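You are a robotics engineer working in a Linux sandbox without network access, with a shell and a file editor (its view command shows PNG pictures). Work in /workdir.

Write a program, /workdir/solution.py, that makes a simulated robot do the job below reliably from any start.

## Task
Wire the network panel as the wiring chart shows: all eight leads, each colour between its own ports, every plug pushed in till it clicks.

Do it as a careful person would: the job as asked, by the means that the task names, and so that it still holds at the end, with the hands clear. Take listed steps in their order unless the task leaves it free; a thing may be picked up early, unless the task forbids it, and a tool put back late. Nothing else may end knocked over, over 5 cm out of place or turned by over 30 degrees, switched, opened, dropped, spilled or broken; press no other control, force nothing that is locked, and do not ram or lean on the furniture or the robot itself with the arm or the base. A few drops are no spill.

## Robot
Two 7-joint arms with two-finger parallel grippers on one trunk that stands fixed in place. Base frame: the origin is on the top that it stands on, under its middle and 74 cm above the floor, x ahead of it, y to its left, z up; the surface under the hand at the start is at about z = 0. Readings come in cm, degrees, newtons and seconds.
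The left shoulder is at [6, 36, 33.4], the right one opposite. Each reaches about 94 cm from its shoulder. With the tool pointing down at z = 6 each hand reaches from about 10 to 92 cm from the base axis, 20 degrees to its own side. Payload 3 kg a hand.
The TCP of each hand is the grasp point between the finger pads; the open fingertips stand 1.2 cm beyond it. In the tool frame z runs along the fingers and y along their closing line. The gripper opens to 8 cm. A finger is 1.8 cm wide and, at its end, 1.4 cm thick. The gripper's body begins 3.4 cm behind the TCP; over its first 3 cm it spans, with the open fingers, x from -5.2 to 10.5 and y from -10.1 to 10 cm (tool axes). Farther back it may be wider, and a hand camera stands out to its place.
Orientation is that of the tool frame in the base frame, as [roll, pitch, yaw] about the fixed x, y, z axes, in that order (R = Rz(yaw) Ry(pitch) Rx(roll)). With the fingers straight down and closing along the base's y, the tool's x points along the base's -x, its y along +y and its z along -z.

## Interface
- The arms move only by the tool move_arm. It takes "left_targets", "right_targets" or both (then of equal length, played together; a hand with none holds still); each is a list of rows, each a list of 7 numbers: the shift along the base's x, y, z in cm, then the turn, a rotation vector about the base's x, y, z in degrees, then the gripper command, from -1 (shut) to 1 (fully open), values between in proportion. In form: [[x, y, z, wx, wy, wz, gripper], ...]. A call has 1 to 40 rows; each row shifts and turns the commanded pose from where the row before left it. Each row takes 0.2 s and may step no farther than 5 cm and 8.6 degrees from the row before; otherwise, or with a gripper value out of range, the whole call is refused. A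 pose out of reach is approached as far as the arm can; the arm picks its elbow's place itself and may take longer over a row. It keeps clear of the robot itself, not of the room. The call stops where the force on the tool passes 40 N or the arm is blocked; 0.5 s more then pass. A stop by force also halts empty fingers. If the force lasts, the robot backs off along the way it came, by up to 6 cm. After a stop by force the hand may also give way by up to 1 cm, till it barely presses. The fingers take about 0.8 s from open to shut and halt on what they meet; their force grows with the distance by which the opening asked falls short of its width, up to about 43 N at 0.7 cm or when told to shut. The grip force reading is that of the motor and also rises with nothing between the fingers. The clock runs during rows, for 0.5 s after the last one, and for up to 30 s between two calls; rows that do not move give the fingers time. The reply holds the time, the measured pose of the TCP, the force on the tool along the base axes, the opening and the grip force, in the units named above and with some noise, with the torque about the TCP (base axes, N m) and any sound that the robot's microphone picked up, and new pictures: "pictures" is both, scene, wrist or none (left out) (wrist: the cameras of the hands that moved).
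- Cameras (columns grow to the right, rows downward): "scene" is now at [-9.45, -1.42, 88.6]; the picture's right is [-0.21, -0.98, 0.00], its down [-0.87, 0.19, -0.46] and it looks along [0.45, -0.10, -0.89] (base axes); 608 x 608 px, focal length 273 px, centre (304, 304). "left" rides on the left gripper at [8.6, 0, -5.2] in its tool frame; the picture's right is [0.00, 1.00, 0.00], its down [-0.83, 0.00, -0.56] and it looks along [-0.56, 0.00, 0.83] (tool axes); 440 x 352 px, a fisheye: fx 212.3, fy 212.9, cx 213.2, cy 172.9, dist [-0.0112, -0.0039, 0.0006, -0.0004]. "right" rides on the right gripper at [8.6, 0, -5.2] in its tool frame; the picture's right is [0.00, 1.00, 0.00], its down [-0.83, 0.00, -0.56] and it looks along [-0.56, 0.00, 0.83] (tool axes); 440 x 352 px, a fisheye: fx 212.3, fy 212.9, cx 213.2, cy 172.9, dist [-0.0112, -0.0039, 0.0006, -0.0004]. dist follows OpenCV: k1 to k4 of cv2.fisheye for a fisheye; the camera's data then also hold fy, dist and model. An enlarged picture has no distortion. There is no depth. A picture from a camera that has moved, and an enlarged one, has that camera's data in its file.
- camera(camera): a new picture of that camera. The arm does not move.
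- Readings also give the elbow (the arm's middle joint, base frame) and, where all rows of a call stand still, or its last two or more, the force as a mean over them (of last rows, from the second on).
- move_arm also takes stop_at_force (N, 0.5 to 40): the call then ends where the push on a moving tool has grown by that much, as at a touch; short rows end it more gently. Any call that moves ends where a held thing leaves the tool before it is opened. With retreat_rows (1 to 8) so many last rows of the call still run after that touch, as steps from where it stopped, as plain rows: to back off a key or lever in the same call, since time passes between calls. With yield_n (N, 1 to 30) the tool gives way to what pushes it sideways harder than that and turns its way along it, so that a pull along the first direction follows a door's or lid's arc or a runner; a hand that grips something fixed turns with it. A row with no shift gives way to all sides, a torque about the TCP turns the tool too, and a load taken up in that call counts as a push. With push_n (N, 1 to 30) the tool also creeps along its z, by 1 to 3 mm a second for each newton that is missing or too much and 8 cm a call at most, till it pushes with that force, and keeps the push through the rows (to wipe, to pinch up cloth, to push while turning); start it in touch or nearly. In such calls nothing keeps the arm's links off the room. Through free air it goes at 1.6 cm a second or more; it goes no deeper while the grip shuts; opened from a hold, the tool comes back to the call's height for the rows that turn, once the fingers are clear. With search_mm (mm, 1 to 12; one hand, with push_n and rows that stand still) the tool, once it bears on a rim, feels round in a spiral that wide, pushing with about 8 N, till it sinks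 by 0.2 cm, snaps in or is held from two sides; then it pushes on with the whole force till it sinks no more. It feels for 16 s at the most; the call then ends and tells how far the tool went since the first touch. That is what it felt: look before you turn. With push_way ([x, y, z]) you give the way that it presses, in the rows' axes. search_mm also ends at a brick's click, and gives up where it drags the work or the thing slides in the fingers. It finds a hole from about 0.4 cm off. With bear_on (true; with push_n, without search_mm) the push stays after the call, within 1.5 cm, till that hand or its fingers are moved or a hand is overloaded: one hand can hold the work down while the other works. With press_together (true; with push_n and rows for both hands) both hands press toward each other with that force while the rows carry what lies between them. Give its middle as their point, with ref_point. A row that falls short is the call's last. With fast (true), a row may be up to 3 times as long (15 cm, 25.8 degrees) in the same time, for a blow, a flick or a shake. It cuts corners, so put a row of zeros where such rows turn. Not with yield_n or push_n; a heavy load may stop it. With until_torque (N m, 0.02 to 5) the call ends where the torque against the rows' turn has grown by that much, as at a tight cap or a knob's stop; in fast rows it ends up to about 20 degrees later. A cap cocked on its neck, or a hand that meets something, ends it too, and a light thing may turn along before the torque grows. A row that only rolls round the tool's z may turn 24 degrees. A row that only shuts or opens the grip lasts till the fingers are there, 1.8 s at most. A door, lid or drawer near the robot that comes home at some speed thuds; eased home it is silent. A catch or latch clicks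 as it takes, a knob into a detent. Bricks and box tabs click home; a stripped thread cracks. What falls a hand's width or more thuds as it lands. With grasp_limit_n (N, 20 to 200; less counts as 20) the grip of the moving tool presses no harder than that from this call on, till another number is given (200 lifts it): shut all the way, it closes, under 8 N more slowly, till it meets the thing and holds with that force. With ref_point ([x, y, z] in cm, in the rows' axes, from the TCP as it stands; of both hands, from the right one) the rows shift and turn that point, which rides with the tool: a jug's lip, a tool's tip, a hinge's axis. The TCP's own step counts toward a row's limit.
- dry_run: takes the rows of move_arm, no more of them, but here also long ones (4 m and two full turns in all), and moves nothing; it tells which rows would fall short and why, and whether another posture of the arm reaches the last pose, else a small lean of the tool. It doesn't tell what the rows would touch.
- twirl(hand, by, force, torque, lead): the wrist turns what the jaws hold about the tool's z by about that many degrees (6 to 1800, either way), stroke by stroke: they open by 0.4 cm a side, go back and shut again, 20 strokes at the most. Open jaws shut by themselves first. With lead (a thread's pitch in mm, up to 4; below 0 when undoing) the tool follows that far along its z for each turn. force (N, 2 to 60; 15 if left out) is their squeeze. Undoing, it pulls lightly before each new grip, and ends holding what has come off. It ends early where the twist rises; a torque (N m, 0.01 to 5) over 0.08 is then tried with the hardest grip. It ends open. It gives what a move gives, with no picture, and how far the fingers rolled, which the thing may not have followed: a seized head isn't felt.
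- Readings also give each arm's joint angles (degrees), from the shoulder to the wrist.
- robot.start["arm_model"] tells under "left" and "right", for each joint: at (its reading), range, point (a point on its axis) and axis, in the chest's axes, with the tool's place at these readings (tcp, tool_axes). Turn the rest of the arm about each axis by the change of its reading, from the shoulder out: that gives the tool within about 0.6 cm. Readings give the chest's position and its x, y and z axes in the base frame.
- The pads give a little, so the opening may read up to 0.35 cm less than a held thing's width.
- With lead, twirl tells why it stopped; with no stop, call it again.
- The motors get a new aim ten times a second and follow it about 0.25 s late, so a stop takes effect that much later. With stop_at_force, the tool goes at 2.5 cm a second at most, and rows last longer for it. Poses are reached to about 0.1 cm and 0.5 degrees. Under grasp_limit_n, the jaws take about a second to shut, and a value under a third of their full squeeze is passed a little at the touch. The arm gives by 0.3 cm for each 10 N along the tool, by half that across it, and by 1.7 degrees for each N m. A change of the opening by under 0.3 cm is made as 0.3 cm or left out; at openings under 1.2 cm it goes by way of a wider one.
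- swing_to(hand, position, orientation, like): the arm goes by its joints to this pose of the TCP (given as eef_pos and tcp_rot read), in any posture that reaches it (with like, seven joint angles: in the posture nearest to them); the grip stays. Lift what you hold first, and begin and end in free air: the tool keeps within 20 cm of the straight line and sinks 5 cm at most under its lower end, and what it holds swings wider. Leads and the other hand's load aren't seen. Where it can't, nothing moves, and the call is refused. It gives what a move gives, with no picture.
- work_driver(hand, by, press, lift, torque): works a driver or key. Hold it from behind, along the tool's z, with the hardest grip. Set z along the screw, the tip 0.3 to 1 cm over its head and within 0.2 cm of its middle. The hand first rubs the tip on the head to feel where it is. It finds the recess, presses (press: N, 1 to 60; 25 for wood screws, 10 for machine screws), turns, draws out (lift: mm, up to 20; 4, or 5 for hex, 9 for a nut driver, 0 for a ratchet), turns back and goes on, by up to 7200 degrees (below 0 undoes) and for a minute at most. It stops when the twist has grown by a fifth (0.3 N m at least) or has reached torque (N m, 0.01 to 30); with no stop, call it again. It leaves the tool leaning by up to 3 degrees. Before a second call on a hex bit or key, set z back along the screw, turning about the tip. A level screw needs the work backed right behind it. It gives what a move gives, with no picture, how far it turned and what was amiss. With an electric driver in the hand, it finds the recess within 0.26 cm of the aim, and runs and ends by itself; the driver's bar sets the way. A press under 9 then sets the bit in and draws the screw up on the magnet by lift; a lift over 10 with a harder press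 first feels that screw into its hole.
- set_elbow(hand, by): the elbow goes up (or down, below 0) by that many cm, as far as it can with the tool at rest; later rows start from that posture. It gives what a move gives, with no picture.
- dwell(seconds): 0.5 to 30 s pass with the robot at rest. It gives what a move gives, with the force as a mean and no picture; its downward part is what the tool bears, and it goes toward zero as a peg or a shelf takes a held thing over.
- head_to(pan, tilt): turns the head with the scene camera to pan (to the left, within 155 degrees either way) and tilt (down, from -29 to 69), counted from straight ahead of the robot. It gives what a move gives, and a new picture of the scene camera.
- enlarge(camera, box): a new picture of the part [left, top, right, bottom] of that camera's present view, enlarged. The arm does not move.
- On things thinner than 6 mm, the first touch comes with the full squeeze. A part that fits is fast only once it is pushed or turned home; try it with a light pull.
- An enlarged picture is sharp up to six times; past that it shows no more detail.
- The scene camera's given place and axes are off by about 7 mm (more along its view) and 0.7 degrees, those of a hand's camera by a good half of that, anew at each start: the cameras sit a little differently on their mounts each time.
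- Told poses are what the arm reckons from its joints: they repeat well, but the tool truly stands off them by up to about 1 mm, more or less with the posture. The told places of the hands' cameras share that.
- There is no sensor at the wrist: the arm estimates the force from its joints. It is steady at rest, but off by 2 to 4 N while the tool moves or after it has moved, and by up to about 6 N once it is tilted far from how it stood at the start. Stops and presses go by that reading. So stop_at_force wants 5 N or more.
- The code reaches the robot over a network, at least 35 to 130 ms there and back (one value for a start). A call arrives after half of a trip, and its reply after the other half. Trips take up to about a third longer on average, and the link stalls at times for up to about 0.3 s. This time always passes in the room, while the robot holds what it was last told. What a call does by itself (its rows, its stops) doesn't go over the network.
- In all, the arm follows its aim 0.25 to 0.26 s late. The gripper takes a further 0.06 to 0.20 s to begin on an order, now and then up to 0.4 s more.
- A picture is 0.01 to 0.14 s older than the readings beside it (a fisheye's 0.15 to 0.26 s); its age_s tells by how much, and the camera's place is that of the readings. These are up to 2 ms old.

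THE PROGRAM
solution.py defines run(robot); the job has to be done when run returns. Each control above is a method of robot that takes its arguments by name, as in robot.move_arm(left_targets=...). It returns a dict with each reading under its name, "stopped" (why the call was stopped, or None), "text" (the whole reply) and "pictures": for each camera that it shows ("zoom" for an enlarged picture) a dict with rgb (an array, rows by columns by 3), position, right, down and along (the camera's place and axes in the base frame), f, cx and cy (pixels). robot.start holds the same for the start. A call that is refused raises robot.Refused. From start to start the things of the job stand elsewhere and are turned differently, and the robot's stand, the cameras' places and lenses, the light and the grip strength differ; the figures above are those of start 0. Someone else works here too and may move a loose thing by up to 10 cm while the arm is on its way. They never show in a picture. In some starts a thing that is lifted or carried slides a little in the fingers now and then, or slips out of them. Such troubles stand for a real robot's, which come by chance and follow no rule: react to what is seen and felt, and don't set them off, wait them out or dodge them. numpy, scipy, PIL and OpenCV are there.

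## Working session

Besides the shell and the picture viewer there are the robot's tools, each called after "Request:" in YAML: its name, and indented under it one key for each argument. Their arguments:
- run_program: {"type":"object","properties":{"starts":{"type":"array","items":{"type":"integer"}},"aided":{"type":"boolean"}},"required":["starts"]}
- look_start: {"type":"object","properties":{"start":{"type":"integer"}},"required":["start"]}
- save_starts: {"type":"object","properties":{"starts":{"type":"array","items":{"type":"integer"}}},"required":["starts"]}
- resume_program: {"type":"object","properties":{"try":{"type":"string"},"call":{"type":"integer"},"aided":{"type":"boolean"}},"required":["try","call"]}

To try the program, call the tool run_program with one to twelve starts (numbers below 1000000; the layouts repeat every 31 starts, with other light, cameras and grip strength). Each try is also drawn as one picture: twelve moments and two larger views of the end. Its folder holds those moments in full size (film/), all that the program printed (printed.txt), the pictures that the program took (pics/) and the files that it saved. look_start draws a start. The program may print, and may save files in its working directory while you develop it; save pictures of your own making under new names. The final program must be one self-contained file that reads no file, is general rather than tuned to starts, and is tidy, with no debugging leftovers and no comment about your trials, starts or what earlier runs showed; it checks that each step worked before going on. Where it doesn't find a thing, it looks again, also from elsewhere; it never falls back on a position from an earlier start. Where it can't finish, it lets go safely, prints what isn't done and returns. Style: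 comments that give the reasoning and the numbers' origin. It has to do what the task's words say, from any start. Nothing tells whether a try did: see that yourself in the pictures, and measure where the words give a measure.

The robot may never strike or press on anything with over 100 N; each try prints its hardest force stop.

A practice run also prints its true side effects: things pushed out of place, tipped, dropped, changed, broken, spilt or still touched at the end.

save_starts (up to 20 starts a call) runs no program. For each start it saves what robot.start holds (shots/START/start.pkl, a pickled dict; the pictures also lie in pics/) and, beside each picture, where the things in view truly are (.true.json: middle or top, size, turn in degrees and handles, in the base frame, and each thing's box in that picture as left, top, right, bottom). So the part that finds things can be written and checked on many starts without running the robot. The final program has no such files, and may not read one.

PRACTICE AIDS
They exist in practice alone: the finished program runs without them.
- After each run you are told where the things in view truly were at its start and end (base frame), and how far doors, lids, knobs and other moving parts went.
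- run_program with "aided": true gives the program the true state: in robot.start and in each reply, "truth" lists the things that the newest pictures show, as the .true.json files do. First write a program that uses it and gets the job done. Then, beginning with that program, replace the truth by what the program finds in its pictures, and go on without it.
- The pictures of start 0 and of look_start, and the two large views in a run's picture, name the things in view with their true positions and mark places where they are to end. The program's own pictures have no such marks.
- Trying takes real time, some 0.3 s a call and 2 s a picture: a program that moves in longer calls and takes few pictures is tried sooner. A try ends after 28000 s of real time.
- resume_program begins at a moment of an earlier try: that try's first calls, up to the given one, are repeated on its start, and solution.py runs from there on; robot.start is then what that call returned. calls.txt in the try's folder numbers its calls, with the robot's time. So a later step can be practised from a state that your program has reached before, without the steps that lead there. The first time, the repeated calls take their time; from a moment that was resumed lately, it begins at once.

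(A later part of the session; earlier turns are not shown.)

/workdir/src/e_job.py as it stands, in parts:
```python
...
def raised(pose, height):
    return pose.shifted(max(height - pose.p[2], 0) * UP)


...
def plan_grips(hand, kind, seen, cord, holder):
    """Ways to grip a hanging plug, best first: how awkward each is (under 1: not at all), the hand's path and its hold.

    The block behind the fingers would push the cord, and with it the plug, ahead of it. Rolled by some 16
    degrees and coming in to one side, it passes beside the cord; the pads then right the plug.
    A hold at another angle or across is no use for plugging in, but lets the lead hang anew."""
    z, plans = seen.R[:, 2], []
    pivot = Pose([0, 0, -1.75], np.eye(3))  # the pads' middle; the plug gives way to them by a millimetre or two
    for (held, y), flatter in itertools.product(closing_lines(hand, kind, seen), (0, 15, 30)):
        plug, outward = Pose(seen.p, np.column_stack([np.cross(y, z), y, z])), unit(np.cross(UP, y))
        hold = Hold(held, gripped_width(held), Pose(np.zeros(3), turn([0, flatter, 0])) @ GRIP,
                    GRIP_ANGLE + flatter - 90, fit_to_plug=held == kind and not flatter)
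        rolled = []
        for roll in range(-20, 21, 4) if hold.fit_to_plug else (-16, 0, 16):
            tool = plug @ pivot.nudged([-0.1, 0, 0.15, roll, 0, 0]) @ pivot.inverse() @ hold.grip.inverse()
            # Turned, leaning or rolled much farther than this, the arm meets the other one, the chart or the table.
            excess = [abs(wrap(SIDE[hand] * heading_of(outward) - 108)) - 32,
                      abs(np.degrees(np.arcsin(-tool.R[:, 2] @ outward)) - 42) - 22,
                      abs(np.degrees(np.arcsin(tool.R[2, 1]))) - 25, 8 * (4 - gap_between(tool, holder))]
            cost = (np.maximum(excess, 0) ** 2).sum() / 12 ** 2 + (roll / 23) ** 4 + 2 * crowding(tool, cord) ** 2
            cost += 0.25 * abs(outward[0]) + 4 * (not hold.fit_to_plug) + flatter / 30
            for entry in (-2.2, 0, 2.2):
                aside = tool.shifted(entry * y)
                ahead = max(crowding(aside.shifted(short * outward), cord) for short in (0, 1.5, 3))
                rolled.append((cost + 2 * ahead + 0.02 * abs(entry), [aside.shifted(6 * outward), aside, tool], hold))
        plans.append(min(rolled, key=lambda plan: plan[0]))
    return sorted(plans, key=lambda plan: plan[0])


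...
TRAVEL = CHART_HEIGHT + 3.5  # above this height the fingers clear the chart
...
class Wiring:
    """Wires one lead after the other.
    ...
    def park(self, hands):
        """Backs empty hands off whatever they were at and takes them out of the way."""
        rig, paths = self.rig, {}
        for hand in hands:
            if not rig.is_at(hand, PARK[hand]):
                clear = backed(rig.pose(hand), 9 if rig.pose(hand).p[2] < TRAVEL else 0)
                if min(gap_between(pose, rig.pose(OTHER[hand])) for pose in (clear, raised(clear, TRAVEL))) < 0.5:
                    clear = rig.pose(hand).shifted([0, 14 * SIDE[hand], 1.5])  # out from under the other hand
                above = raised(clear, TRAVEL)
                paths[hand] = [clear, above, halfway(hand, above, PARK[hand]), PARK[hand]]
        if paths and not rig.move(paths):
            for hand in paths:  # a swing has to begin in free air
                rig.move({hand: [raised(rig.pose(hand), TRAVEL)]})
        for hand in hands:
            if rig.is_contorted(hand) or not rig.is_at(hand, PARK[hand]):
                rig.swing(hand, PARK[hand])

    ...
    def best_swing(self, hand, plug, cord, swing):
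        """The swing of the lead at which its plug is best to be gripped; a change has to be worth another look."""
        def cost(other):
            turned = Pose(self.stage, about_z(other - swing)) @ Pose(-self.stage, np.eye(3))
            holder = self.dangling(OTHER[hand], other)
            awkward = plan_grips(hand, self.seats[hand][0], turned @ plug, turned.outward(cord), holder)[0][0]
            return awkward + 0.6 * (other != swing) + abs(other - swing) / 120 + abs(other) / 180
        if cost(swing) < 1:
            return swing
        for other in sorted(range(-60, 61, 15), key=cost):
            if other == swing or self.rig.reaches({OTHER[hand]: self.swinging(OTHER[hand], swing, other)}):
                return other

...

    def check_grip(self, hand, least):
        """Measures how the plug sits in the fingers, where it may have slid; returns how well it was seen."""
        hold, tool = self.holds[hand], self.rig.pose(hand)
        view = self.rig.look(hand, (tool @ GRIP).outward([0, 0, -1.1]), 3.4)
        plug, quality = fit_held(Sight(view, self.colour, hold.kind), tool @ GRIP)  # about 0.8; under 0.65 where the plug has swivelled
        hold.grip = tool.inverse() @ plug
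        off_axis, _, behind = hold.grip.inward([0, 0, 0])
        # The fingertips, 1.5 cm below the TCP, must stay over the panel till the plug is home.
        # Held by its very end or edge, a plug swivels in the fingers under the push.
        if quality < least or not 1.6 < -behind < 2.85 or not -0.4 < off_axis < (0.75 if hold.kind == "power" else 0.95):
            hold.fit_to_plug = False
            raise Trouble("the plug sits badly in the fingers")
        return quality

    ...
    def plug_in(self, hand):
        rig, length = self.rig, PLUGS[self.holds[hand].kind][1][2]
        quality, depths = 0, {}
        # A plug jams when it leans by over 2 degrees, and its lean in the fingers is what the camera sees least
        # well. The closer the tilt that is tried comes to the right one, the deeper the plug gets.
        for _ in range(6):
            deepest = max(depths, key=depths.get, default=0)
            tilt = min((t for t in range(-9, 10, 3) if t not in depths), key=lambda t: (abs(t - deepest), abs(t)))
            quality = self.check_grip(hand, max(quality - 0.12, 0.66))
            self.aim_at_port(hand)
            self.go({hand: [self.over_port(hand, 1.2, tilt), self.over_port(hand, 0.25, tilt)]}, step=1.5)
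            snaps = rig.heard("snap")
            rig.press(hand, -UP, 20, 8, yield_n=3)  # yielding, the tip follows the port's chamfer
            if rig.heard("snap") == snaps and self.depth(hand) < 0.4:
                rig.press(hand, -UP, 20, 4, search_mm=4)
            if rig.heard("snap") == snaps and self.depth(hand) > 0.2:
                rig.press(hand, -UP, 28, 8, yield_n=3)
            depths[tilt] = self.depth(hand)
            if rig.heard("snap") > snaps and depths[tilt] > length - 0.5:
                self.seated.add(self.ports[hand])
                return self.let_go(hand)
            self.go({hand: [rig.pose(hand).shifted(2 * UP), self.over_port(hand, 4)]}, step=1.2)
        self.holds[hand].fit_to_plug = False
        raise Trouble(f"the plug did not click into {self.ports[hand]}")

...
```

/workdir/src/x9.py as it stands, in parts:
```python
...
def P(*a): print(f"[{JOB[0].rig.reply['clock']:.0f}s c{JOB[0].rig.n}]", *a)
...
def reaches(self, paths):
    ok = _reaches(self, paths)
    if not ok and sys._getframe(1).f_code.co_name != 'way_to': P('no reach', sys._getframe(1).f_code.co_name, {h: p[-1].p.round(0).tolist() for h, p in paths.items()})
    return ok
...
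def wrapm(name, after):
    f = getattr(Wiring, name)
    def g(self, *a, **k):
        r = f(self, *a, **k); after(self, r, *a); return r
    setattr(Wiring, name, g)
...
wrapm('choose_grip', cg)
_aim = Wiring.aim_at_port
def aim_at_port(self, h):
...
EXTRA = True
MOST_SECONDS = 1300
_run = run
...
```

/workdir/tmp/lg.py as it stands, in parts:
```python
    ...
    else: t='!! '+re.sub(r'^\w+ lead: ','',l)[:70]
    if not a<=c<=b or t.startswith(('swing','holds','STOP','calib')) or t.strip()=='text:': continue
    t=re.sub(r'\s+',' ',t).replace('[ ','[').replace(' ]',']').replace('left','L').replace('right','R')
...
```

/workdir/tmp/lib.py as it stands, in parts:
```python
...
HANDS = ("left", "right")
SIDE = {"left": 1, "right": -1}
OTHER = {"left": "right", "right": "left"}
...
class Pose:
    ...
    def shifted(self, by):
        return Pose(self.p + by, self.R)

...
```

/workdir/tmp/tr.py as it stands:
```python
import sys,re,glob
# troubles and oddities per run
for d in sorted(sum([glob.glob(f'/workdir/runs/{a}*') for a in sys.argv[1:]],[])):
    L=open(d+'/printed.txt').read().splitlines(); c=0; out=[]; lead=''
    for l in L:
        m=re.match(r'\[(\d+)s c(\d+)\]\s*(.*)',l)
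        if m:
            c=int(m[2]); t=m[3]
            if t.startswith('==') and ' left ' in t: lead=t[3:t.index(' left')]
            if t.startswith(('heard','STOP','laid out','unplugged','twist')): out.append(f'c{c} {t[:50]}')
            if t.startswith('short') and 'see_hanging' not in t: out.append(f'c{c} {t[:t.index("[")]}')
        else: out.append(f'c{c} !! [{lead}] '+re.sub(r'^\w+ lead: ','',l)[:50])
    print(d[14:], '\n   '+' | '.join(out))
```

```bash
cd /workdir && python - <<'E'
p='src/e_job.py'; s=open(p).read()
def rep(a,b):
    global s
    assert s.count(a)==1,(s.count(a),a)
    s=s.replace(a,b)
rep('''                above = raised(clear, TRAVEL)
                paths[hand]''','''                above = raised(clear, TRAVEL).shifted([0, 7 * SIDE[hand] * (OTHER[hand] in self.holds), 0])
                paths[hand]''')
rep("        if cost(swing) < 1:\n","        if cost(swing) < 1.2:\n")
rep("how awkward each is (under 1: not at all)","how awkward each is (up to about 1: not at all)")
rep('''    def check_grip(self, hand, least):''','''    def check_grip(self, hand, least, slack=0.0):''')
rep('''        if quality < least or not 1.6 < -behind < 2.85 or not -0.4 < off_axis < (0.75 if hold.kind == "power" else 0.95):
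''','''        beyond = [1.6 + behind, -2.85 - behind, -0.4 - off_axis, off_axis - (0.75 if hold.kind == "power" else 0.95)]
        if quality < least or max(beyond) > slack:
''')
rep('''            quality = self.check_grip(hand, max(quality - 0.12, 0.66))
''','''            quality = self.check_grip(hand, max(quality - 0.12, 0.66), slack=0.15)  # two looks differ by that much
''')
open(p,'w').write(s)
p='src/x9.py'; s=open(p).read()
rep('''{h: p[-1].p.round(0).tolist() for h, p in paths.items()})''','''{h: p[-1].p.round(0).tolist() for h, p in paths.items()}, ' '.join(l for l in self.reply['text'].splitlines() if 'short' in l)[:300] if sys._getframe(1).f_code.co_name == 'choose_grip' else '')''')
rep('''_aim = Wiring.aim_at_port''','''def J(s): return ' '.join(str(np.round(s.rig.reply[h + '_joint angles'][:3]).astype(int)) for h in HANDS)
wrapm('first_to_plug', lambda s, r: P('joints stage', r, J(s)))
_plug_in = Wiring.plug_in
def plug_in(self, h): P('joints port', h, J(self)); _plug_in(self, h)
Wiring.plug_in = plug_in
_aim = Wiring.aim_at_port''')
rep("MOST_SECONDS = 1300","MOST_SECONDS = 1500")
open(p,'w').write(s)
p='tmp/lg.py'; s=open(p).read()
rep("('swing','holds','STOP','calib')","('swing','holds','STOP','calib','joints')")
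open(p,'w').write(s)
E
./mk
```

```text
(no output)
```

Request:
run_program:
  starts: [98,100,101,102]

```text
start 98: the program ran to its end; ended at 1233 s after 799 calls; force stops 0; side effects: none; picture: runs/026_start98/film.png
truly, at the start (base frame, cm): yellow network lead middle [36.3, 29.9, 0.6]; yellow network plug middle [24.1, 32.0, 0.7], turned -99.0 degrees; yellow network plug middle [48.6, 28.1, 0.7], turned -99.0 degrees; white usb lead middle [45.1, 32.4, 0.2]; white usb plug middle [33.1, 30.5, 0.5], turned -81.0 degrees; white usb plug middle [57.2, 34.3, 0.5], turned -81.0 degrees; black power lead middle [32.1, 37.8, 0.7]; black power plug middle [20.5, 33.7, 0.6], turned 107.0 degrees; black power plug middle [42.8, 43.3, 0.6], turned 122.0 degrees; black power lead middle [35.2, 42.3, 0.2]; black power plug middle [23.1, 44.4, 0.6], turned -97.0 degrees; black power plug middle [47.2, 39.6, 0.6], turned -104.0 degrees; blue network lead middle [42.9, -23.7, 0.2]; blue network plug middle [30.5, -24.0, 0.7], turned -89.0 degrees; blue network plug middle [55.2, -23.4, 0.7], turned -89.0 degrees; green network lead middle [32.6, -26.3, 0.2]
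truly, at the end (base frame, cm): yellow network lead middle [36.5, 12.0, 9.0]; yellow network plug middle [33.1, 4.9, 4.5], turned 96.0 degrees; yellow network plug middle [42.7, 19.1, 4.5], turned -83.0 degrees; white usb lead middle [29.7, 12.7, 10.3]; white usb plug middle [32.7, 8.2, 4.7], turned 96.0 degrees; white usb plug middle [31.8, 16.2, 4.7], turned -84.0 degrees; black power lead middle [38.8, -4.2, 10.0]; black power plug middle [34.9, -11.4, 4.7], turned -54.0 degrees; black power plug middle [44.8, 0.9, 4.7], turned 93.0 degrees; black power lead middle [37.4, 4.6, 9.2]; black power plug middle [33.4, 1.5, 4.7], turned 130.0 degrees; black power plug middle [44.3, 4.5, 4.7], turned -118.0 degrees; blue network lead middle [38.9, -8.0, 7.6]; blue network plug middle [33.8, -2.0, 4.5], turned 97.0 degrees; blue network plug middle [46.4, -13.8, 4.6], turned -84.0 degrees; green network lead middle [31.5, -10.6, 9.8]
] [-78 -42 121]
[1027s c655] joints port left [18 19  5] [-74 -24 115]
[1027s c656]   grip left [ 0.63  0.05 -2.02] 0.8
[1027s c657]   port [-0.1  -0.01]
[1031s c659]    press 20  off [-0.14  0.01] depth 0.97 [ 0.5 -0.1  0.4] SNAP
[1042s c662] joints port right [-13 -20  -8] [-104  -48  138]
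[1042s c663]   grip right [ 0.07 -0.   -1.77] 0.79
[1042s c664]   port [-0.07  0.03]
[1045s c666]    press 20  off [ 0.07 -0.04] depth 0.96 [ 0.3 -0.2 -0.2] SNAP
[1057s c669] swing right [-138   38  122  140  -35   66  -84] [ -12  -20   -9  141   -4   58 -109]
[1057s c671]  panel [ 0.01 -0.04] -0.0 chart [24.3  3.6]
[1057s c671] == SUPPLY D left power 0
[1057s c671] == DOORBELL POWER right power -55
[1068s c679]  gripped right power lean 0 skew 0 [ 40.5 -43.1   1.6] moved [-0.1 -0.1] 1.03 [(0.84, 0.0)]
[1068s c680] no reach <genexpr> {'right': [33.0, -41.0, 42.0]} 
[1102s c704]  hang left none [(0.37, 0.09, 0.4, 0.07), (0.51, 0.09, 0.73, 0.04), (0.51, 0.11, 0.58, 0.02)] [0.11]
black lead: no plug was seen hanging still
[1106s c708]  holds {'right': ('power', False)}
[1133s c730]  hang left none [(0.39, 0.08, 0.79, 0.05), (0.56, 0.11, 0.57, 0.02), (0.6, 0.23, 0.47, 0.03)] [0.23]
black lead: no plug was seen hanging still
[1138s c734]  holds {'right': ('power', False)}
[1166s c756]  hang left [ 0.4 -0.1  6.1] ax[ 0. -2.] hd12 [(0.44, 0.31, 0.55, 0.01), (0.44, 0.27, 0.54, 0.06), (0.44, 0.76, 0.83, 0.03)] [0.76]
[1166s c757]  plan c0.5 hd125 roll16 gap12  
[1173s c761]   shut 1.09
[1175s c763]   grip left [ 0.31  0.02 -1.95] 0.81
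[1192s c774]  hang right [-0.8  0.  16.5] ax[-9.  7.] hd2 [(0.54, 0.75, 0.79, 0.05)] [0.75]
[1192s c775]  plan c0.2 hd-107 roll-12 gap9  
[1198s c779]   shut 1.11
[1201s c781]   grip right [ 0.51 -0.08 -1.89] 0.79
[1201s c782] joints stage right [  7 -27 -18] [30 25 30]
[1205s c783] joints port right [29  4 11] [ 2 20 22]
[1205s c784]   grip right [ 0.31 -0.04 -1.81] 0.81
[1205s c785]   port [-0.07  0.07]
[1209s c787]    press 20  off [-0.06 -0.07] depth 0.49 [ 0.3  0.1 -0. ] 
[1211s c788]    press 28  off [-0.05 -0.05] depth 0.95 [0.3 0.3 0.1] SNAP
[1222s c791] joints port left [25 33 14] [-28 -19   6]
[1222s c792]   grip left [ 0.47  0.05 -1.93] 0.8
[1222s c793]   port [-0.15  0.02]
[1226s c795]    press 20  off [-0.   -0.01] depth 0.94 [-0.1 -0.1  0.3] SNAP
[1233s c799]  panel [ 0.03 -0.02] 0.0 chart [24.3  3.6]
all eight leads are plugged in
[1233s c799] wall 2752 {'move_arm': 2078, 'enlarge': 330, 'dry_run': 40, 'dwell': 178, 'swing_to': 41}

start 100: the program ran to its end; ended at 1473 s after 985 calls; force stops 0; side effects: none; picture: runs/026_start100/film.png
truly, at the start (base frame, cm): yellow network lead middle [39.2, 11.6, 0.2]; yellow network plug middle [26.8, 11.8, 0.7], turned -91.0 degrees; yellow network plug middle [51.6, 11.4, 0.7], turned -91.0 degrees; white usb lead middle [30.5, 16.3, 0.2]; white usb plug middle [18.4, 15.2, 0.5], turned -84.0 degrees; white usb plug middle [42.7, 17.5, 0.5], turned -84.0 degrees; black power lead middle [31.7, 22.1, 0.2]; black power plug middle [19.4, 22.8, 0.6], turned -93.0 degrees; black power plug middle [43.8, 21.4, 0.6], turned -93.0 degrees; black power lead middle [38.8, 26.8, 0.2]; black power plug middle [26.6, 28.2, 0.6], turned -97.0 degrees; black power plug middle [50.9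, 25.3, 0.6], turned -97.0 degrees; blue network lead middle [34.8, -38.3, 0.2]; blue network plug middle [22.4, -38.7, 0.7], turned -88.0 degrees; blue network plug middle [47.1, -37.8, 0.7], turned -88.0 degrees; green network lead middle [46.8, -39.6, 0.2]
truly, at the end (base frame, cm): yellow network lead middle [35.0, -3.4, 9.0]; yellow network plug middle [31.7, -10.6, 4.6], turned 97.0 degrees; yellow network plug middle [41.3, 3.7, 4.5], turned -83.0 degrees; white usb lead middle [28.7, -2.7, 10.7]; white usb plug middle [31.3, -7.3, 4.7], turned 96.0 degrees; white usb plug middle [30.3, 0.7, 4.7], turned -83.0 degrees; black power lead middle [37.7, -20.9, 7.8]; black power plug middle [33.7, -26.8, 4.7], turned 131.0 degrees; black power plug middle [43.5, -14.4, 4.9], turned -53.0 degrees; black power lead middle [38.9, -3.5, 7.4]; black power plug middle [41.7, -0.1, 4.7], turned -136.0 degrees; black power plug middle [42.6, -7.3, 4.7], turned -135.0 degrees; blue network lead middle [37.4, -23.4, 7.4]; blue network plug middle [32.5, -17.4, 4.6], turned 97.0 degrees; blue network plug middle [45.2, -29.1, 4.5], turned -83.0 degrees; green network lead middle [31.2, -26.6, 10.3]
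[0.67]
[1306s c876]  plan c0.4 hd116 roll-12 gap15 rise1 
[1316s c881]   shut 1.12
[1319s c883]   grip left [ 0.39 -0.16 -1.9 ] 0.83
[1335s c894]  hang right [ 0.6  2.7 17.4] ax[-15.  34.] hd19 [(0.47, 0.82, 0.76, 0.03)] [0.82]
[1335s c895]  plan c0.1 hd-110 roll4 gap9  
[1342s c899]   shut 1.1
[1345s c901]   grip right [ 0.21  0.09 -2.01] 0.79
[1345s c902] joints stage left [  8 -25  -4] [24 12 28]
[1350s c903] joints port left [21 28 17] [11 -3 16]
[1350s c904]   grip left [ 0.29 -0.07 -1.93] 0.77
[1350s c905]   port [0.02 0.  ]
[1354s c907]    press 20  off [-0.05 -0.02] depth 1.0 [-0.3  0.2 -0.3] SNAP
[1363s c910] joints port right [-18 -19  -4] [12 16 17]
[1363s c911]   grip right [ 0.17  0.07 -1.95] 0.83
[1363s c912]   port [0.06 0.09]
[1367s c914]    press 20  off [ 0.04 -0.01] depth 0.51 [0.1 0.3 0.1] 
[1369s c915]    press 28  off [ 0.02 -0.02] depth 0.91 [-0.4  0.4  0.2] SNAP
[1376s c919]  panel [ 0.   -0.03] -0.0 chart [21.  -1.6]
[1376s c919] == SUPPLY D left power 55
[1376s c919] == DOORBELL POWER right power -55
[1386s c930]  gripped right power lean 0 skew -30 [ 46.6 -53.4   1.6] moved [-0.4 -0.1] 1.04 [(0.89, 0.0)]
[1404s c940]  hang left [ 0.2 -0.1  6. ] ax[-7. -2.] hd-2 [(0.56, 0.78, 0.85, 0.03)] [0.78]
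[1404s c941]  plan c0.2 hd89 roll16 gap13  
[1410s c945]   shut 1.12
[1413s c947]   grip left [ 0.29 -0.17 -2.04] 0.79
[1429s c958]  hang right [-0.8 -0.  16.4] ax[-3. 10.] hd-1 [(0.5, 0.7, 0.81, 0.06)] [0.7]
[1429s c959]  plan c0.3 hd-106 roll-12 gap10  
[1436s c963]   shut 1.12
[1438s c965]   grip right [ 0.05  0.06 -1.99] 0.77
[1438s c966] joints stage right [  2 -20   3] [29 14 22]
[1443s c967] joints port right [25 19 26] [10 12 -4]
[1443s c968]   grip right [ 0.19  0.06 -2.04] 0.83
[1443s c969]   port [0.02 0.12]
[1446s c971]    press 20  off [-0.01 -0.  ] depth 0.05 [ 0.3  0.2 -0.2] 
[1450s c972]    press 20 search off [-0.21  0.06] depth 0.94 [-0.3  0.7 -0.5] SNAP
[1458s c975] joints port left [12 44 41] [-12 -20  -9]
[1458s c976]   grip left [ 0.17 -0.15 -2.07] 0.79
[1458s c977]   port [-0.02 -0.01]
[1461s c979]    press 20  off [-0.08 -0.01] depth 0.51 [-0.2  0.3  0. ] 
[1464s c980]    press 28  off [-0.09 -0.01] depth 0.99 [-0.3  0.3  0.1] SNAP
[1473s c983] swing left [ -42  -19   19  142    7   57 -118] [ -12  -20  -10  141   -4   58 -109]
[1473s c985]  panel [-0.02 -0.04] -0.0 chart [21.  -1.6]
all eight leads are plugged in
[1473s c985] wall 3400 {'move_arm': 2495, 'enlarge': 446, 'dry_run': 65, 'dwell': 252, 'swing_to': 58}

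start 101: the program ran to its end; ended at 813 s after 518 calls; force stops 0; side effects: none; picture: runs/026_start101/film.png
truly, at the start (base frame, cm): yellow network lead middle [43.4, 13.4, 0.2]; yellow network plug middle [31.0, 12.0, 0.7], turned -84.0 degrees; yellow network plug middle [55.7, 14.7, 0.7], turned -84.0 degrees; white usb lead middle [37.3, 16.9, 0.2]; white usb plug middle [25.1, 16.6, 0.5], turned -88.0 degrees; white usb plug middle [49.4, 17.3, 0.5], turned -88.0 degrees; black power lead middle [39.3, 20.8, 0.2]; black power plug middle [27.0, 20.6, 0.6], turned -89.0 degrees; black power plug middle [51.5, 20.9, 0.6], turned -89.0 degrees; black power lead middle [29.3, 27.9, 0.2]; black power plug middle [17.4, 25.0, 0.6], turned -76.0 degrees; black power plug middle [41.1, 30.8, 0.6], turned -76.0 degrees; blue network lead middle [34.4, -35.8, 0.2]; blue network plug middle [22.0, -35.4, 0.7], turned -92.0 degrees; blue network plug middle [46.8, -36.3, 0.7], turned -92.0 degrees; green network lead middle [38.1, -41.6, 0.2]
truly, at the end (base frame, cm): yellow network lead middle [36.6, -1.9, 9.1]; yellow network plug middle [32.1, -8.5, 4.6], turned 87.0 degrees; yellow network plug middle [43.9, 4.0, 4.5], turned -92.0 degrees; white usb lead middle [30.5, -0.2, 10.7]; white usb plug middle [32.3, -5.2, 4.7], turned 86.0 degrees; white usb plug middle [32.6, 2.8, 4.7], turned -91.0 degrees; black power lead middle [36.3, -9.4, 9.2]; black power plug middle [32.0, -12.0, 4.7], turned 119.0 degrees; black power plug middle [43.2, -10.6, 4.7], turned -129.0 degrees; black power lead middle [35.4, -18.8, 9.4]; black power plug middle [31.4, -24.8, 4.7], turned 128.0 degrees; black power plug middle [43.0, -14.3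, 4.7], turned -136.0 degrees; blue network lead middle [35.6, -22.3, 8.9]; blue network plug middle [31.8, -15.4, 4.5], turned 88.0 degrees; blue network plug middle [42.4, -28.9, 4.5], turned -93.0 degrees; green network lead middle [29.1, -24.1, 10.6]
 skew 0 [ 57.  -54.4   1.6] moved [-0.   0.1] 1.03 [(0.75, 0.0)]
[634s c407] swing right [-135   34  125  122  -28   80 -180] [ -54   -1   30  106   12   80 -116]
[648s c415]  hang left [0.3 0.5 6.2] ax[-0. -1.] hd-3 [(0.57, 0.87, 0.83, 0.03)] [0.87]
[648s c416]  plan c0.6 hd126 roll16 gap12  
[655s c420]   shut 1.1
[658s c422]   grip left [ 0.13 -0.03 -1.92] 0.78
[674s c433]  hang right [-1.1  0.3 16.8] ax[-9.  8.] hd8 [(0.57, 0.75, 0.84, 0.05)] [0.75]
[674s c434]  plan c0.2 hd-88 roll-12 gap10  
[680s c438]   shut 1.1
[683s c440]   grip right [ 0.39 -0.04 -1.91] 0.77
[683s c441] joints stage left [ 37 -25 -36] [-76 -27 122]
[688s c442] joints port left [ 51  31 -14] [-78  20  99]
[688s c443]   grip left [-0.01 -0.06 -1.96] 0.77
[688s c444]   port [-0.14 -0.01]
[692s c446]    press 20  off [ 0.1  -0.01] depth 0.94 [ 0.3 -0.4  0.3] SNAP
[702s c449] joints port right [ 12 -23 -33] [-31  52  65]
[702s c450]   grip right [ 0.29 -0.09 -1.89] 0.77
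[702s c451]   port [-0.12 -0.  ]
[706s c453]    press 20  off [ 0.03 -0.05] depth 0.92 [ 0.1 -0.5 -0.3] SNAP
[718s c456] swing right [-134   42  119  139  -39   70  -81] [ -12  -20   -9  141   -4   58 -109]
[718s c458]  panel [-0.04 -0.01] -0.0 chart [23.5  2.2]
[718s c458] == SUPPLY D left power 0
[718s c458] == DOORBELL POWER right power 0
[728s c466]  gripped right power lean -25 skew 0 [ 35.9 -46.3   1.5] moved [-0.3  0.1] 1.03 [(0.87, 0.0)]
[745s c476]  hang left [ 0.6 -0.3  6.6] ax[-2. -1.] hd0 [(0.56, 0.85, 0.83, 0.03)] [0.85]
[745s c477]  plan c0.4 hd108 roll16 gap11  
[754s c481]   shut 1.1
[756s c483]   grip left [ 0.35 -0.03 -2.12] 0.77
[773s c494]  hang right [-0.9 -0.2 16.9] ax[-8. 18.] hd5 [(0.55, 0.69, 0.85, 0.02)] [0.69]
[773s c495]  plan c0.0 hd-87 roll-8 gap12  
[779s c499]   shut 1.1
[782s c501]   grip right [ 0.17 -0.04 -1.79] 0.78
[782s c502] joints stage right [-120   40  119] [10 20 44]
[788s c503] joints port right [-78 -29 126] [-11  16  23]
[788s c504]   grip right [ 0.15 -0.1  -1.82] 0.82
[788s c505]   port [-0.01  0.03]
[791s c507]    press 20  off [0.14 0.02] depth 0.95 [ 0.   0.3 -0.3] SNAP
[802s c510] joints port left [-104  -58  140] [-37 -20  14]
[802s c511]   grip left [ 0.03 -0.06 -2.05] 0.8
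[802s c512]   port [-0.11  0.01]
[806s c514]    press 20  off [ 0.14 -0.02] depth 0.89 [ 0.1  0.2 -0. ] SNAP
[813s c518]  panel [ 0.02 -0.01] -0.0 chart [23.5  2.2]
all eight leads are plugged in
[813s c518] wall 1788 {'move_arm': 1401, 'enlarge': 222, 'dry_run': 32, 'dwell': 63, 'swing_to': 33}

start 102: the program ran to its end; ended at 845 s after 541 calls; force stops 0; side effects: none; picture: runs/026_start102/film.png
truly, at the start (base frame, cm): yellow network lead middle [42.4, 26.8, 0.2]; yellow network plug middle [30.0, 25.8, 0.7], turned -86.0 degrees; yellow network plug middle [54.7, 27.8, 0.7], turned -86.0 degrees; white usb lead middle [42.4, 35.1, 0.2]; white usb plug middle [31.0, 30.7, 0.5], turned -69.0 degrees; white usb plug middle [53.8, 39.4, 0.5], turned -69.0 degrees; black power lead middle [28.5, 39.8, 0.2]; black power plug middle [16.5, 42.5, 0.6], turned -103.0 degrees; black power plug middle [40.3, 37.1, 0.6], turned -103.0 degrees; black power lead middle [38.8, 43.5, 0.2]; black power plug middle [26.6, 43.7, 0.6], turned -91.0 degrees; black power plug middle [51.0, 43.2, 0.6], turned -91.0 degrees; blue network lead middle [29.2, -25.2, 0.2]; blue network plug middle [16.8, -25.8, 0.7], turned -87.0 degrees; blue network plug middle [41.6, -24.6, 0.7], turned -87.0 degrees; green network lead middle [39.3, -26.7, 0.2]
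truly, at the end (base frame, cm): yellow network lead middle [35.0, 12.2, 9.0]; yellow network plug middle [31.6, 5.2, 4.5], turned 95.0 degrees; yellow network plug middle [41.6, 19.1, 4.5], turned -85.0 degrees; white usb lead middle [28.6, 13.0, 10.6]; white usb plug middle [31.4, 8.5, 4.8], turned 95.0 degrees; white usb plug middle [30.6, 16.5, 4.7], turned -85.0 degrees; black power lead middle [36.2, -4.6, 9.4]; black power plug middle [33.1, -11.1, 4.7], turned 128.0 degrees; black power plug middle [43.1, 0.9, 4.7], turned -120.0 degrees; black power lead middle [35.9, 4.9, 9.3]; black power plug middle [32.0, 1.8, 4.8], turned 128.0 degrees; black power plug middle [42.8, 4.5, 4.8], turned -120.0 degrees; blue network lead middle [36.8, -8.0, 9.0]; blue network plug middle [32.2, -1.6, 4.5], turned 96.0 degrees; blue network plug middle [44.4, -13.7, 4.5], turned -85.0 degrees; green network lead middle [30.4, -10.7, 10.2]
skew 0 [ 44.1 -33.    1.5] moved [-0.2 -0.1] 1.04 [(0.89, 0.0)]
[656s c420] no reach <genexpr> {'right': [36.0, -32.0, 42.0]} 
[672s c430]  hang left [-0.1  0.1  5.9] ax[-1. -2.] hd-1 [(0.58, 0.65, 0.82, 0.04)] [0.65]
[672s c431]  plan c0.5 hd126 roll16 gap12  
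[680s c435]   shut 1.11
[682s c437]   grip left [ 0.25 -0.09 -1.9 ] 0.83
[699s c448]  hang right [-0.9  0.1 16.7] ax[-11.   6.] hd6 [(0.66, 0.73, 0.79, 0.04)] [0.73]
[699s c449]  plan c0.1 hd-89 roll-12 gap10  
[705s c453]   shut 1.1
[708s c455]   grip right [ 0.31  0.04 -1.92] 0.77
[708s c456] joints stage left [  3 -20 -13] [38 27 20]
[712s c457] joints port left [22 18  1] [18  9 25]
[712s c458]   grip left [ 0.11  0.04 -1.9 ] 0.8
[712s c459]   port [-0.1   0.01]
[716s c461]    press 20  off [0.   0.02] depth 0.89 [-0.3  0.2  0.1] SNAP
[727s c464] joints port right [-11 -20 -10] [18 41 30]
[727s c465]   grip right [ 0.15 -0.   -1.95] 0.76
[727s c466]   port [-0.07 -0.02]
[731s c468]    press 20  off [-0.09 -0.03] depth 0.9 [0.3 0.1 0.1] SNAP
[737s c472]  panel [-0.02 -0.01] -0.0 chart [24.7 -4.9]
[737s c472] == SUPPLY D left power 0
[737s c472] == DOORBELL POWER right power 0
[749s c480]  gripped right power lean 0 skew 0 [ 44.6 -38.    1.4] moved [-0.1 -0.1] 1.05 [(0.82, 0.0)]
[749s c481] no reach <genexpr> {'right': [37.0, -40.0, 42.0]} 
[766s c491]  hang left [0.3 1.  6.4] ax[-0. -0.] hd-0 [(0.64, 0.67, 0.81, 0.04)] [0.67]
[766s c492]  plan c0.5 hd126 roll16 gap12  
[773s c496]   shut 1.12
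[776s c498]   grip left [ 0.23 -0.08 -1.85] 0.83
[803s c516]  hang right [-0.6 -0.1 16.7] ax[-8.  6.] hd-8 [(0.66, 0.73, 0.82, 0.1), (0.66, 0.74, 0.82, 0.08)] [0.74]
[803s c517]  plan c0.2 hd-89 roll-12 gap10  
[809s c521]   shut 1.09
[811s c523]   grip right [ 0.25  0.05 -1.9 ] 0.77
[811s c524] joints stage right [  1 -20 -11] [24 30 36]
[817s c525] joints port right [24  3 17] [-4 28 34]
[817s c526]   grip right [ 0.17 -0.01 -1.92] 0.8
[817s c527]   port [-0.15 -0.01]
[821s c529]    press 20  off [-0.03 -0.  ] depth 0.52 [-0.3  0.1  0.1] 
[823s c530]    press 28  off [-0.01 -0.  ] depth 0.92 [-0.3 -0.   0.1] SNAP
[834s c533] joints port left [20 33 20] [-42 -20  19]
[834s c534]   grip left [ 0.03  0.04 -1.81] 0.78
[834s c535]   port [-0.21 -0.  ]
[838s c537]    press 20  off [ 0.17 -0.  ] depth 0.88 [-0.2  0.1 -0.2] SNAP
[845s c541]  panel [ 0.02 -0.01] -0.0 chart [24.8 -4.9]
all eight leads are plugged in
[845s c541] wall 1857 {'move_arm': 1451, 'enlarge': 228, 'dry_run': 33, 'swing_to': 16, 'dwell': 74}
```

```bash
cd /workdir; python tmp/tr.py 026; python tmp/lg.py 026_start100 0 2000 | fold -w 4000
```

```text
026_start100 
   c402 heard: pop | c403 !! [SUPPLY C] the plug has come out of SUPPLY B | c409 heard: pop | c409 unplugged | c433 !! [SUPPLY B] no plug was seen hanging still | c459 !! [SUPPLY B] no plug was seen hanging still | c485 !! [SUPPLY B] no plug was seen hanging still | c512 !! [SUPPLY B] no plug was seen hanging still | c522 laid out | c523 heard: thud | c621 !! [MODEM POWER] no plug was seen hanging still | c650 !! [MODEM POWER] no plug was seen hanging still | c676 !! [MODEM POWER] no plug was seen hanging still | c702 !! [MODEM POWER] no plug was seen hanging still | c711 laid out | c722 STOP stopped in row 11 (right hand): the force on  | c722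 short grip_lying right  | c722 !! [MODEM POWER] the fingers closed to 0.0 cm | c766 !! [MODEM POWER] no plug was seen hanging still | c792 !! [MODEM POWER] no plug was seen hanging still | c818 !! [MODEM POWER] no plug was seen hanging still | c844 !! [MODEM POWER] no plug was seen hanging still | c853 laid out | c854 heard: thud | c985 !! [SUPPLY D] all eight leads are plugged in
026_start101 
   c518 !! [SUPPLY D] all eight leads are plugged in
026_start102 
   c151 !! [MODEM LAN] there is no room to grip it | c203 short take_hanging left  | c203 short take_hanging right  | c203 !! [MODEM LAN] a hand fell short of its aim | c541 !! [SUPPLY D] all eight leads are plugged in
026_start98 
   c248 twist 60 > -30 cost 4.5 | c261 !! [ROUTER LAN 1] the plug could only be gripped askew | c277 twist 60 > -30 cost 4.5 | c290 !! [ROUTER LAN 1] the plug could only be gripped askew | c306 twist 60 > -30 cost 4.5 | c319 !! [ROUTER LAN 1] the plug could only be gripped askew | c335 twist 60 > -30 cost 4.5 | c348 !! [ROUTER LAN 1] the plug could only be gripped askew | c361 laid out | c476 !! [SUPPLY B] no plug was seen hanging still | c503 !! [SUPPLY B] no plug was seen hanging still | c704 !! [SUPPLY D] no plug was seen hanging still | c730 !! [SUPPLY D] no plug was seen hanging still | c799 !! [SUPPLY D] all eight leads are plugged in
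chart [21. -1.6 -3.3] 6.9 -2.1 | 
41s == THERMOSTAT USB L usb 0 | == ROUTER USB R usb 0 | c35 gripped L usb lean 0 skew 0 [42.8 17.6 1.5] 1.51 [(0.94, 0.0)] | c45 hang R [-0.1 -0.9 16.2] ax[-2. 2.] hd-93 [(0.77, 0.75, 0.87, 0.08)] | plan c0.3 hd-93 roll-16 gap13  | gR(0.37,-2.17) 0.75 | c63 hang L [-0.1 -0.1 6.] ax[-3. -8.] hd-101 [(0.83, 0.77, 0.91, 0.04)] | plan c0.7 hd77 roll16 gap10  | gL(0.03,-2.08) 0.82 | gL(-0.15,-2.11) 0.79 | port [-0.09 0.03] | p20 d0.9 t-0 SNAP[0.1 0.03] | gR(0.39,-2.14) 0.81 | port [-0.04 0.07] | p20 d0.88 t-0 SNAP[0.05 -0.02] | panel [-0.01 0.03] -0.0 chart [21. -1.6] | 
137s == ROUTER LAN 2 L lan 0 | == LOCK HUB LAN R lan 0 | c96 gripped R lan lean -25 skew 0 [35.1 -41.2 1.7] 1.4 [(0.96, 0.19)] | c113 hang L [0.2 -0. 6.7] ax[-2. -3.] hd-90 [(0.57, 0.37, 0.49, 0.05), (0.87, 0.7, 0.88, 0.04)] | plan c0.6 hd89 roll16 gap12  | gL(0.57,-1.81) 0.74 | c131 hang R [-0.1 -0.4 16.8] ax[-2. 18.] hd-79 [(0.88, 0.68, 0.84, 0.05)] | plan c0.3 hd-75 roll-12 gap11  | gR(0.23,-1.83) 0.84 | gR(0.13,-1.83) 0.85 | port [-0.13 0.06] | p20 d1.19 t-1 SNAP[0.07 -0.01] | gL(0.25,-1.88) 0.86 | port [-0.12 -0.02] | p20 d1.31 t0 SNAP[-0.06 0.05] | panel [-0.01 -0.02] 0.2 chart [21. -1.8] | 
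240s == MODEM LAN L lan 0 | == ROUTER WAN R lan 0 | c163 gripped L lan lean 0 skew 0 [51.3 11.4 1.6] 1.4 [(0.94, 0.0)] | c173 hang R [0.1 -0.7 16.2] ax[-2. 2.] hd-95 [(0.79, 0.61, 0.8, 0.03)] | plan c0.5 hd-94 roll-16 gap13  | gR(0.23,-1.99) 0.86 | c186 the arm would meet the other arm; short by 2.9 cm and 5.0 de | short see_hanging L [43.3 30.5 23.] | c191 hang L [-0.3 -0.1 6.3] ax[-3. -10.] hd-99 [(0.86, 0.63, 0.88, 0.04)] | plan c0.5 hd77 roll16 gap11  | gL(-0.03,-2.09) 0.86 | gR(0.19,-1.96) 0.87 | port [-0.01 0.09] | p20 d1.16 t-0 SNAP[-0. -0.02] | gL(-0.05,-2.07) 0.85 | port [0.04 -0.05] | p20 d0.75 t-0 | p28 d1.29 t-1 SNAP[-0.13 0.] | panel [-0. -0.04] -0.0 chart [21. -1.6] | 
341s == ROUTER LAN 1 L lan 0 | == DOORBELL LAN R lan across -90 | c226 gripped R lan lean 0 skew 0 [46.7 -37.8 1.6] 1.4 [(0.88, 0.0)] | no reach <genexpr> {'R': [39.0, -38.0, 42.0]}  | c237 hang L [1. 0.1 6.4] ax[0. -3.] hd-85 [(0.85, 0.71, 0.89, 0.06)] | plan c0.6 hd94 roll20 gap13  | gL(0.17,-2.03) 0.83 | c255 hang R [-0.1 -0.4 16.3] ax[-9. 1.] hd-22 [(0.81, 0.69, 0.85, 0.02)] | plan c0.2 hd-112 roll-12 gap6  | gR(-0.07,-1.64) 0.84 | gL(0.11,-2.04) 0.86 | port [-0.1 0.03] | p20 d1.23 t-0 SNAP[-0.03 -0.05] | gR(-0.05,-1.64) 0.84 | port [0. 0.12] | p20 d1.27 t-0 SNAP[0.05 0.] | panel [-0.02 -0.01] -0.0 chart [21. -1.6] | 
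433s == SUPPLY B L power 55 | == ROUTER POWER R power 0 | c287 gripped L power lean 0 skew 0 [51.2 25.2 1.5] 1.04 [(0.85, 0.0)] | c298 hang R [0.7 -1. 16.3] ax[-1. 0.] hd-7 [(0.59, 0.75, 0.82, 0.07)] | plan c0.4 hd-126 roll-16 gap12  | gR(0.59,-2.) 0.8 | c311 the arm would meet the other arm; short by 1.1 cm and 2.0 de | short see_hanging L [43.3 30.5 23.] | c316 hang L [-0.9 0.4 6.7] ax[-7. -6.] hd0 [(0.58, 0.8, 0.85, 0.07)] | plan c0.1 hd89 roll12 gap10  | gL(0.41,-1.96) 0.81 | gR(0.19,-1.92) 0.8 | port [-0.01 0.07] | p20 d0.77 t-0 | p28 d0.96 t-0 SNAP[0.08 0.01] | gL(0.33,-1.97) 0.82 | port [0.02 -0.] | p20 d0.98 t-1 SNAP[-0.16 -0.01] | panel [0. -0.01] -0.0 chart [21. -1.6] | 
544s == SUPPLY C L power 55 | == LOCK HUB POWER R power 0 | c351 gripped L power lean 0 skew 0 [44.1 21.3 1.5] 1.04 [(0.91, 0.0)] | c361 hang R [-0.2 -1. 16.5] ax[-3. 1.] hd-8 [(0.59, 0.73, 0.83, 0.02)] | plan c0.4 hd-126 roll-16 gap11  | gR(0.23,-1.95) 0.76 | c379 hang L [-0.7 0.5 6.7] ax[-7. -5.] hd-16 [(0.57, 0.89, 0.85, 0.04)] | plan c0.3 hd89 roll12 gap10  | gL(0.37,-1.93) 0.83 | gR(0.17,-1.92) 0.83 | port [-0.18 0.11] | p20 d0.87 t-0 SNAP[0. 0.02] | gL(0.15,-1.96) 0.8 | port [-0.01 -0.02] | p20 d0.52 t-0 | p28 d0.97 t-0 SNAP[-0.07 -0.] | c402 heard: pop | c403 !! the plug has come out of SUPPLY B | panel [-0.01 -0.03] -0.0 chart [21. -1.6] | 
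642s == SUPPLY B L power 55 | == ROUTER POWER R power 0 | c409 heard: pop | unplugged | c433 hang L none [(0.36, 0.19, 0.4, 0.05), (0.33, 0.17, 0.68, 0.03), (0.44, 0.13, 0.57, 0.08)] | c433 !! no plug was seen hanging still | c459 hang L none [(0.39, 0.28, 0.71, 0.03), (0.38, 0.26, 0.65, 0.03), (0.38, 0.25, 0.66, 0.04)] | c459 !! no plug was seen hanging still | c485 hang L none [(0.36, 0.26, 0.72, 0.04), (0.33, 0.29, 0.68, 0.01), (0.4, 0.29, 0.7, 0.03)] | c485 !! no plug was seen hanging still | c512 hang L none [(0.36, 0.24, 0.56, 0.07), (0.34, 0.06, 0.4, 0.04), (0.38, 0.16, 0.6, 0.08)] | c512 !! no plug was seen hanging still | laid out | c523 heard: thud | c531 gripped R power lean 0 skew 0 [57.6 -54.9 1.5] 1.04 [(0.81, 0.0)] | c541 hang L [0.5 -0.3 6.1] ax[0. -3.] hd8 [(0.55, 0.8, 0.83, 0.04)] | plan c0.7 hd125 roll16 gap12  | gL(0.17,-2.06) 0.69 | c559 hang R [-0.7 0.3 16.6] ax[-8. 7.] hd13 [(0.48, 0.77, 0.83, 0.04)] | plan c0.2 hd-126 roll-12 gap7  | gR(0.23,-1.91) 0.79 | gR(0.27,-1.92) 0.82 | port [-0.06 0.08] | p20 d0.96 t0 SNAP[-0.07 0.01] | gL(0.25,-2.07) 0.8 | port [-0.01 -0.] | p20 d1.0 t-0 SNAP[-0.08 0.01] | panel [-0.02 -0.03] -0.0 chart [21. -1.6] | 
915s == MODEM POWER L power 0 | == SUPPLY A R power -55 | c597 gripped R power lean 0 skew 15 [51. -50.2 1.6] 1.06 [(0.8, 0.0)] | c621 hang L none [(0.45, 0.15, 0.8, 0.05), (0.4, 0.22, 0.7, 0.04), (0.36, 0.24, 0.71, 0.03)] | c621 !! no plug was seen hanging still | c650 hang L none [(0.42, 0.23, 0.72, 0.02), (0.38, 0.22, 0.72, 0.02), (0.43, 0.23, 0.59, 0.06)] | c650 !! no plug was seen hanging still | c676 hang L none [(0.38, 0.27, 0.63, 0.04), (0.45, 0.25, 0.66, 0.02), (0.38, 0.19, 0.81, 0.05)] | c676 !! no plug was seen hanging still | c702 hang L none [(0.41, 0.22, 0.67, 0.03), (0.39, 0.2, 0.69, 0.03), (0.36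, 0.24, 0.69, 0.03)] | c702 !! no plug was seen hanging still | laid out | short grip_lying R [60.4 -53.8 1.5] | c722 !! the fingers closed to 0.0 cm | c742 gripped R power lean 0 skew 30 [57.9 -63.6 1.6] 1.06 [(0.8, 0.0)] | c766 hang L none [(0.47, 0.26, 0.5, 0.07), (0.4, 0.21, 0.68, 0.05), (0.36, 0.21, 0.63, 0.07)] | c766 !! no plug was seen hanging still | c792 hang L none [(0.48, 0.23, 0.45, 0.09), (0.38, 0.26, 0.45, 0.02), (0.42, 0.25, 0.44, 0.05)] | c792 !! no plug was seen hanging still | c818 hang L none [(0.49, 0.23, 0.71, 0.03), (0.44, 0.23, 0.68, 0.02), (0.43, 0.2, 0.66, 0.04)] | c818 !! no plug was seen hanging still | c844 hang L none [(0.41, 0.2, 0.7, 0.06), (0.38, 0.17, 0.66, 0.04), (0.37, 0.3, 0.87, 0.05)] | c844 !! no plug was seen hanging still | laid out | c854 heard: thud | c865 gripped R power lean 0 skew 0 [47.9 -65.4 1.5] 1.06 [(0.73, 0.0)] | c875 hang L [-3.6 -4.4 7.9] ax[19. -31.] hd4 [(0.52, 0.67, 0.84, 0.07)] | plan c0.4 hd116 roll-12 gap15 rise1  | gL(0.39,-1.9) 0.83 | c894 hang R [0.6 2.7 17.4] ax[-15. 34.] hd19 [(0.47, 0.82, 0.76, 0.03)] | plan c0.1 hd-110 roll4 gap9  | gR(0.21,-2.01) 0.79 | gL(0.29,-1.93) 0.77 | port [0.02 0.] | p20 d1.0 t0 SNAP[-0.05 -0.02] | gR(0.17,-1.95) 0.83 | port [0.06 0.09] | p20 d0.51 t0 | p28 d0.91 t0 SNAP[0.02 -0.02] | panel [0. -0.03] -0.0 chart [21. -1.6] | 
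1376s == SUPPLY D L power 55 | == DOORBELL POWER R power -55 | c930 gripped R power lean 0 skew -30 [46.6 -53.4 1.6] 1.04 [(0.89, 0.0)] | c940 hang L [0.2 -0.1 6.] ax[-7. -2.] hd-2 [(0.56, 0.78, 0.85, 0.03)] | plan c0.2 hd89 roll16 gap13  | gL(0.29,-2.04) 0.79 | c958 hang R [-0.8 -0. 16.4] ax[-3. 10.] hd-1 [(0.5, 0.7, 0.81, 0.06)] | plan c0.3 hd-106 roll-12 gap10  | gR(0.05,-1.99) 0.77 | gR(0.19,-2.04) 0.83 | port [0.02 0.12] | p20 d0.05 t0 | p20s d0.94 t1 SNAP[-0.21 0.06] | gL(0.17,-2.07) 0.79 | port [-0.02 -0.01] | p20 d0.51 t0 | p28 d0.99 t0 SNAP[-0.09 -0.01] | panel [-0.02 -0.04] -0.0 chart [21. -1.6] | c985 !! all eight leads are plugged in | wall 3400 {'move_arm': 2495, 'enlarge': 446, 'dry_run': 65, 'dwell': 252, 'swing_to': 58}
```

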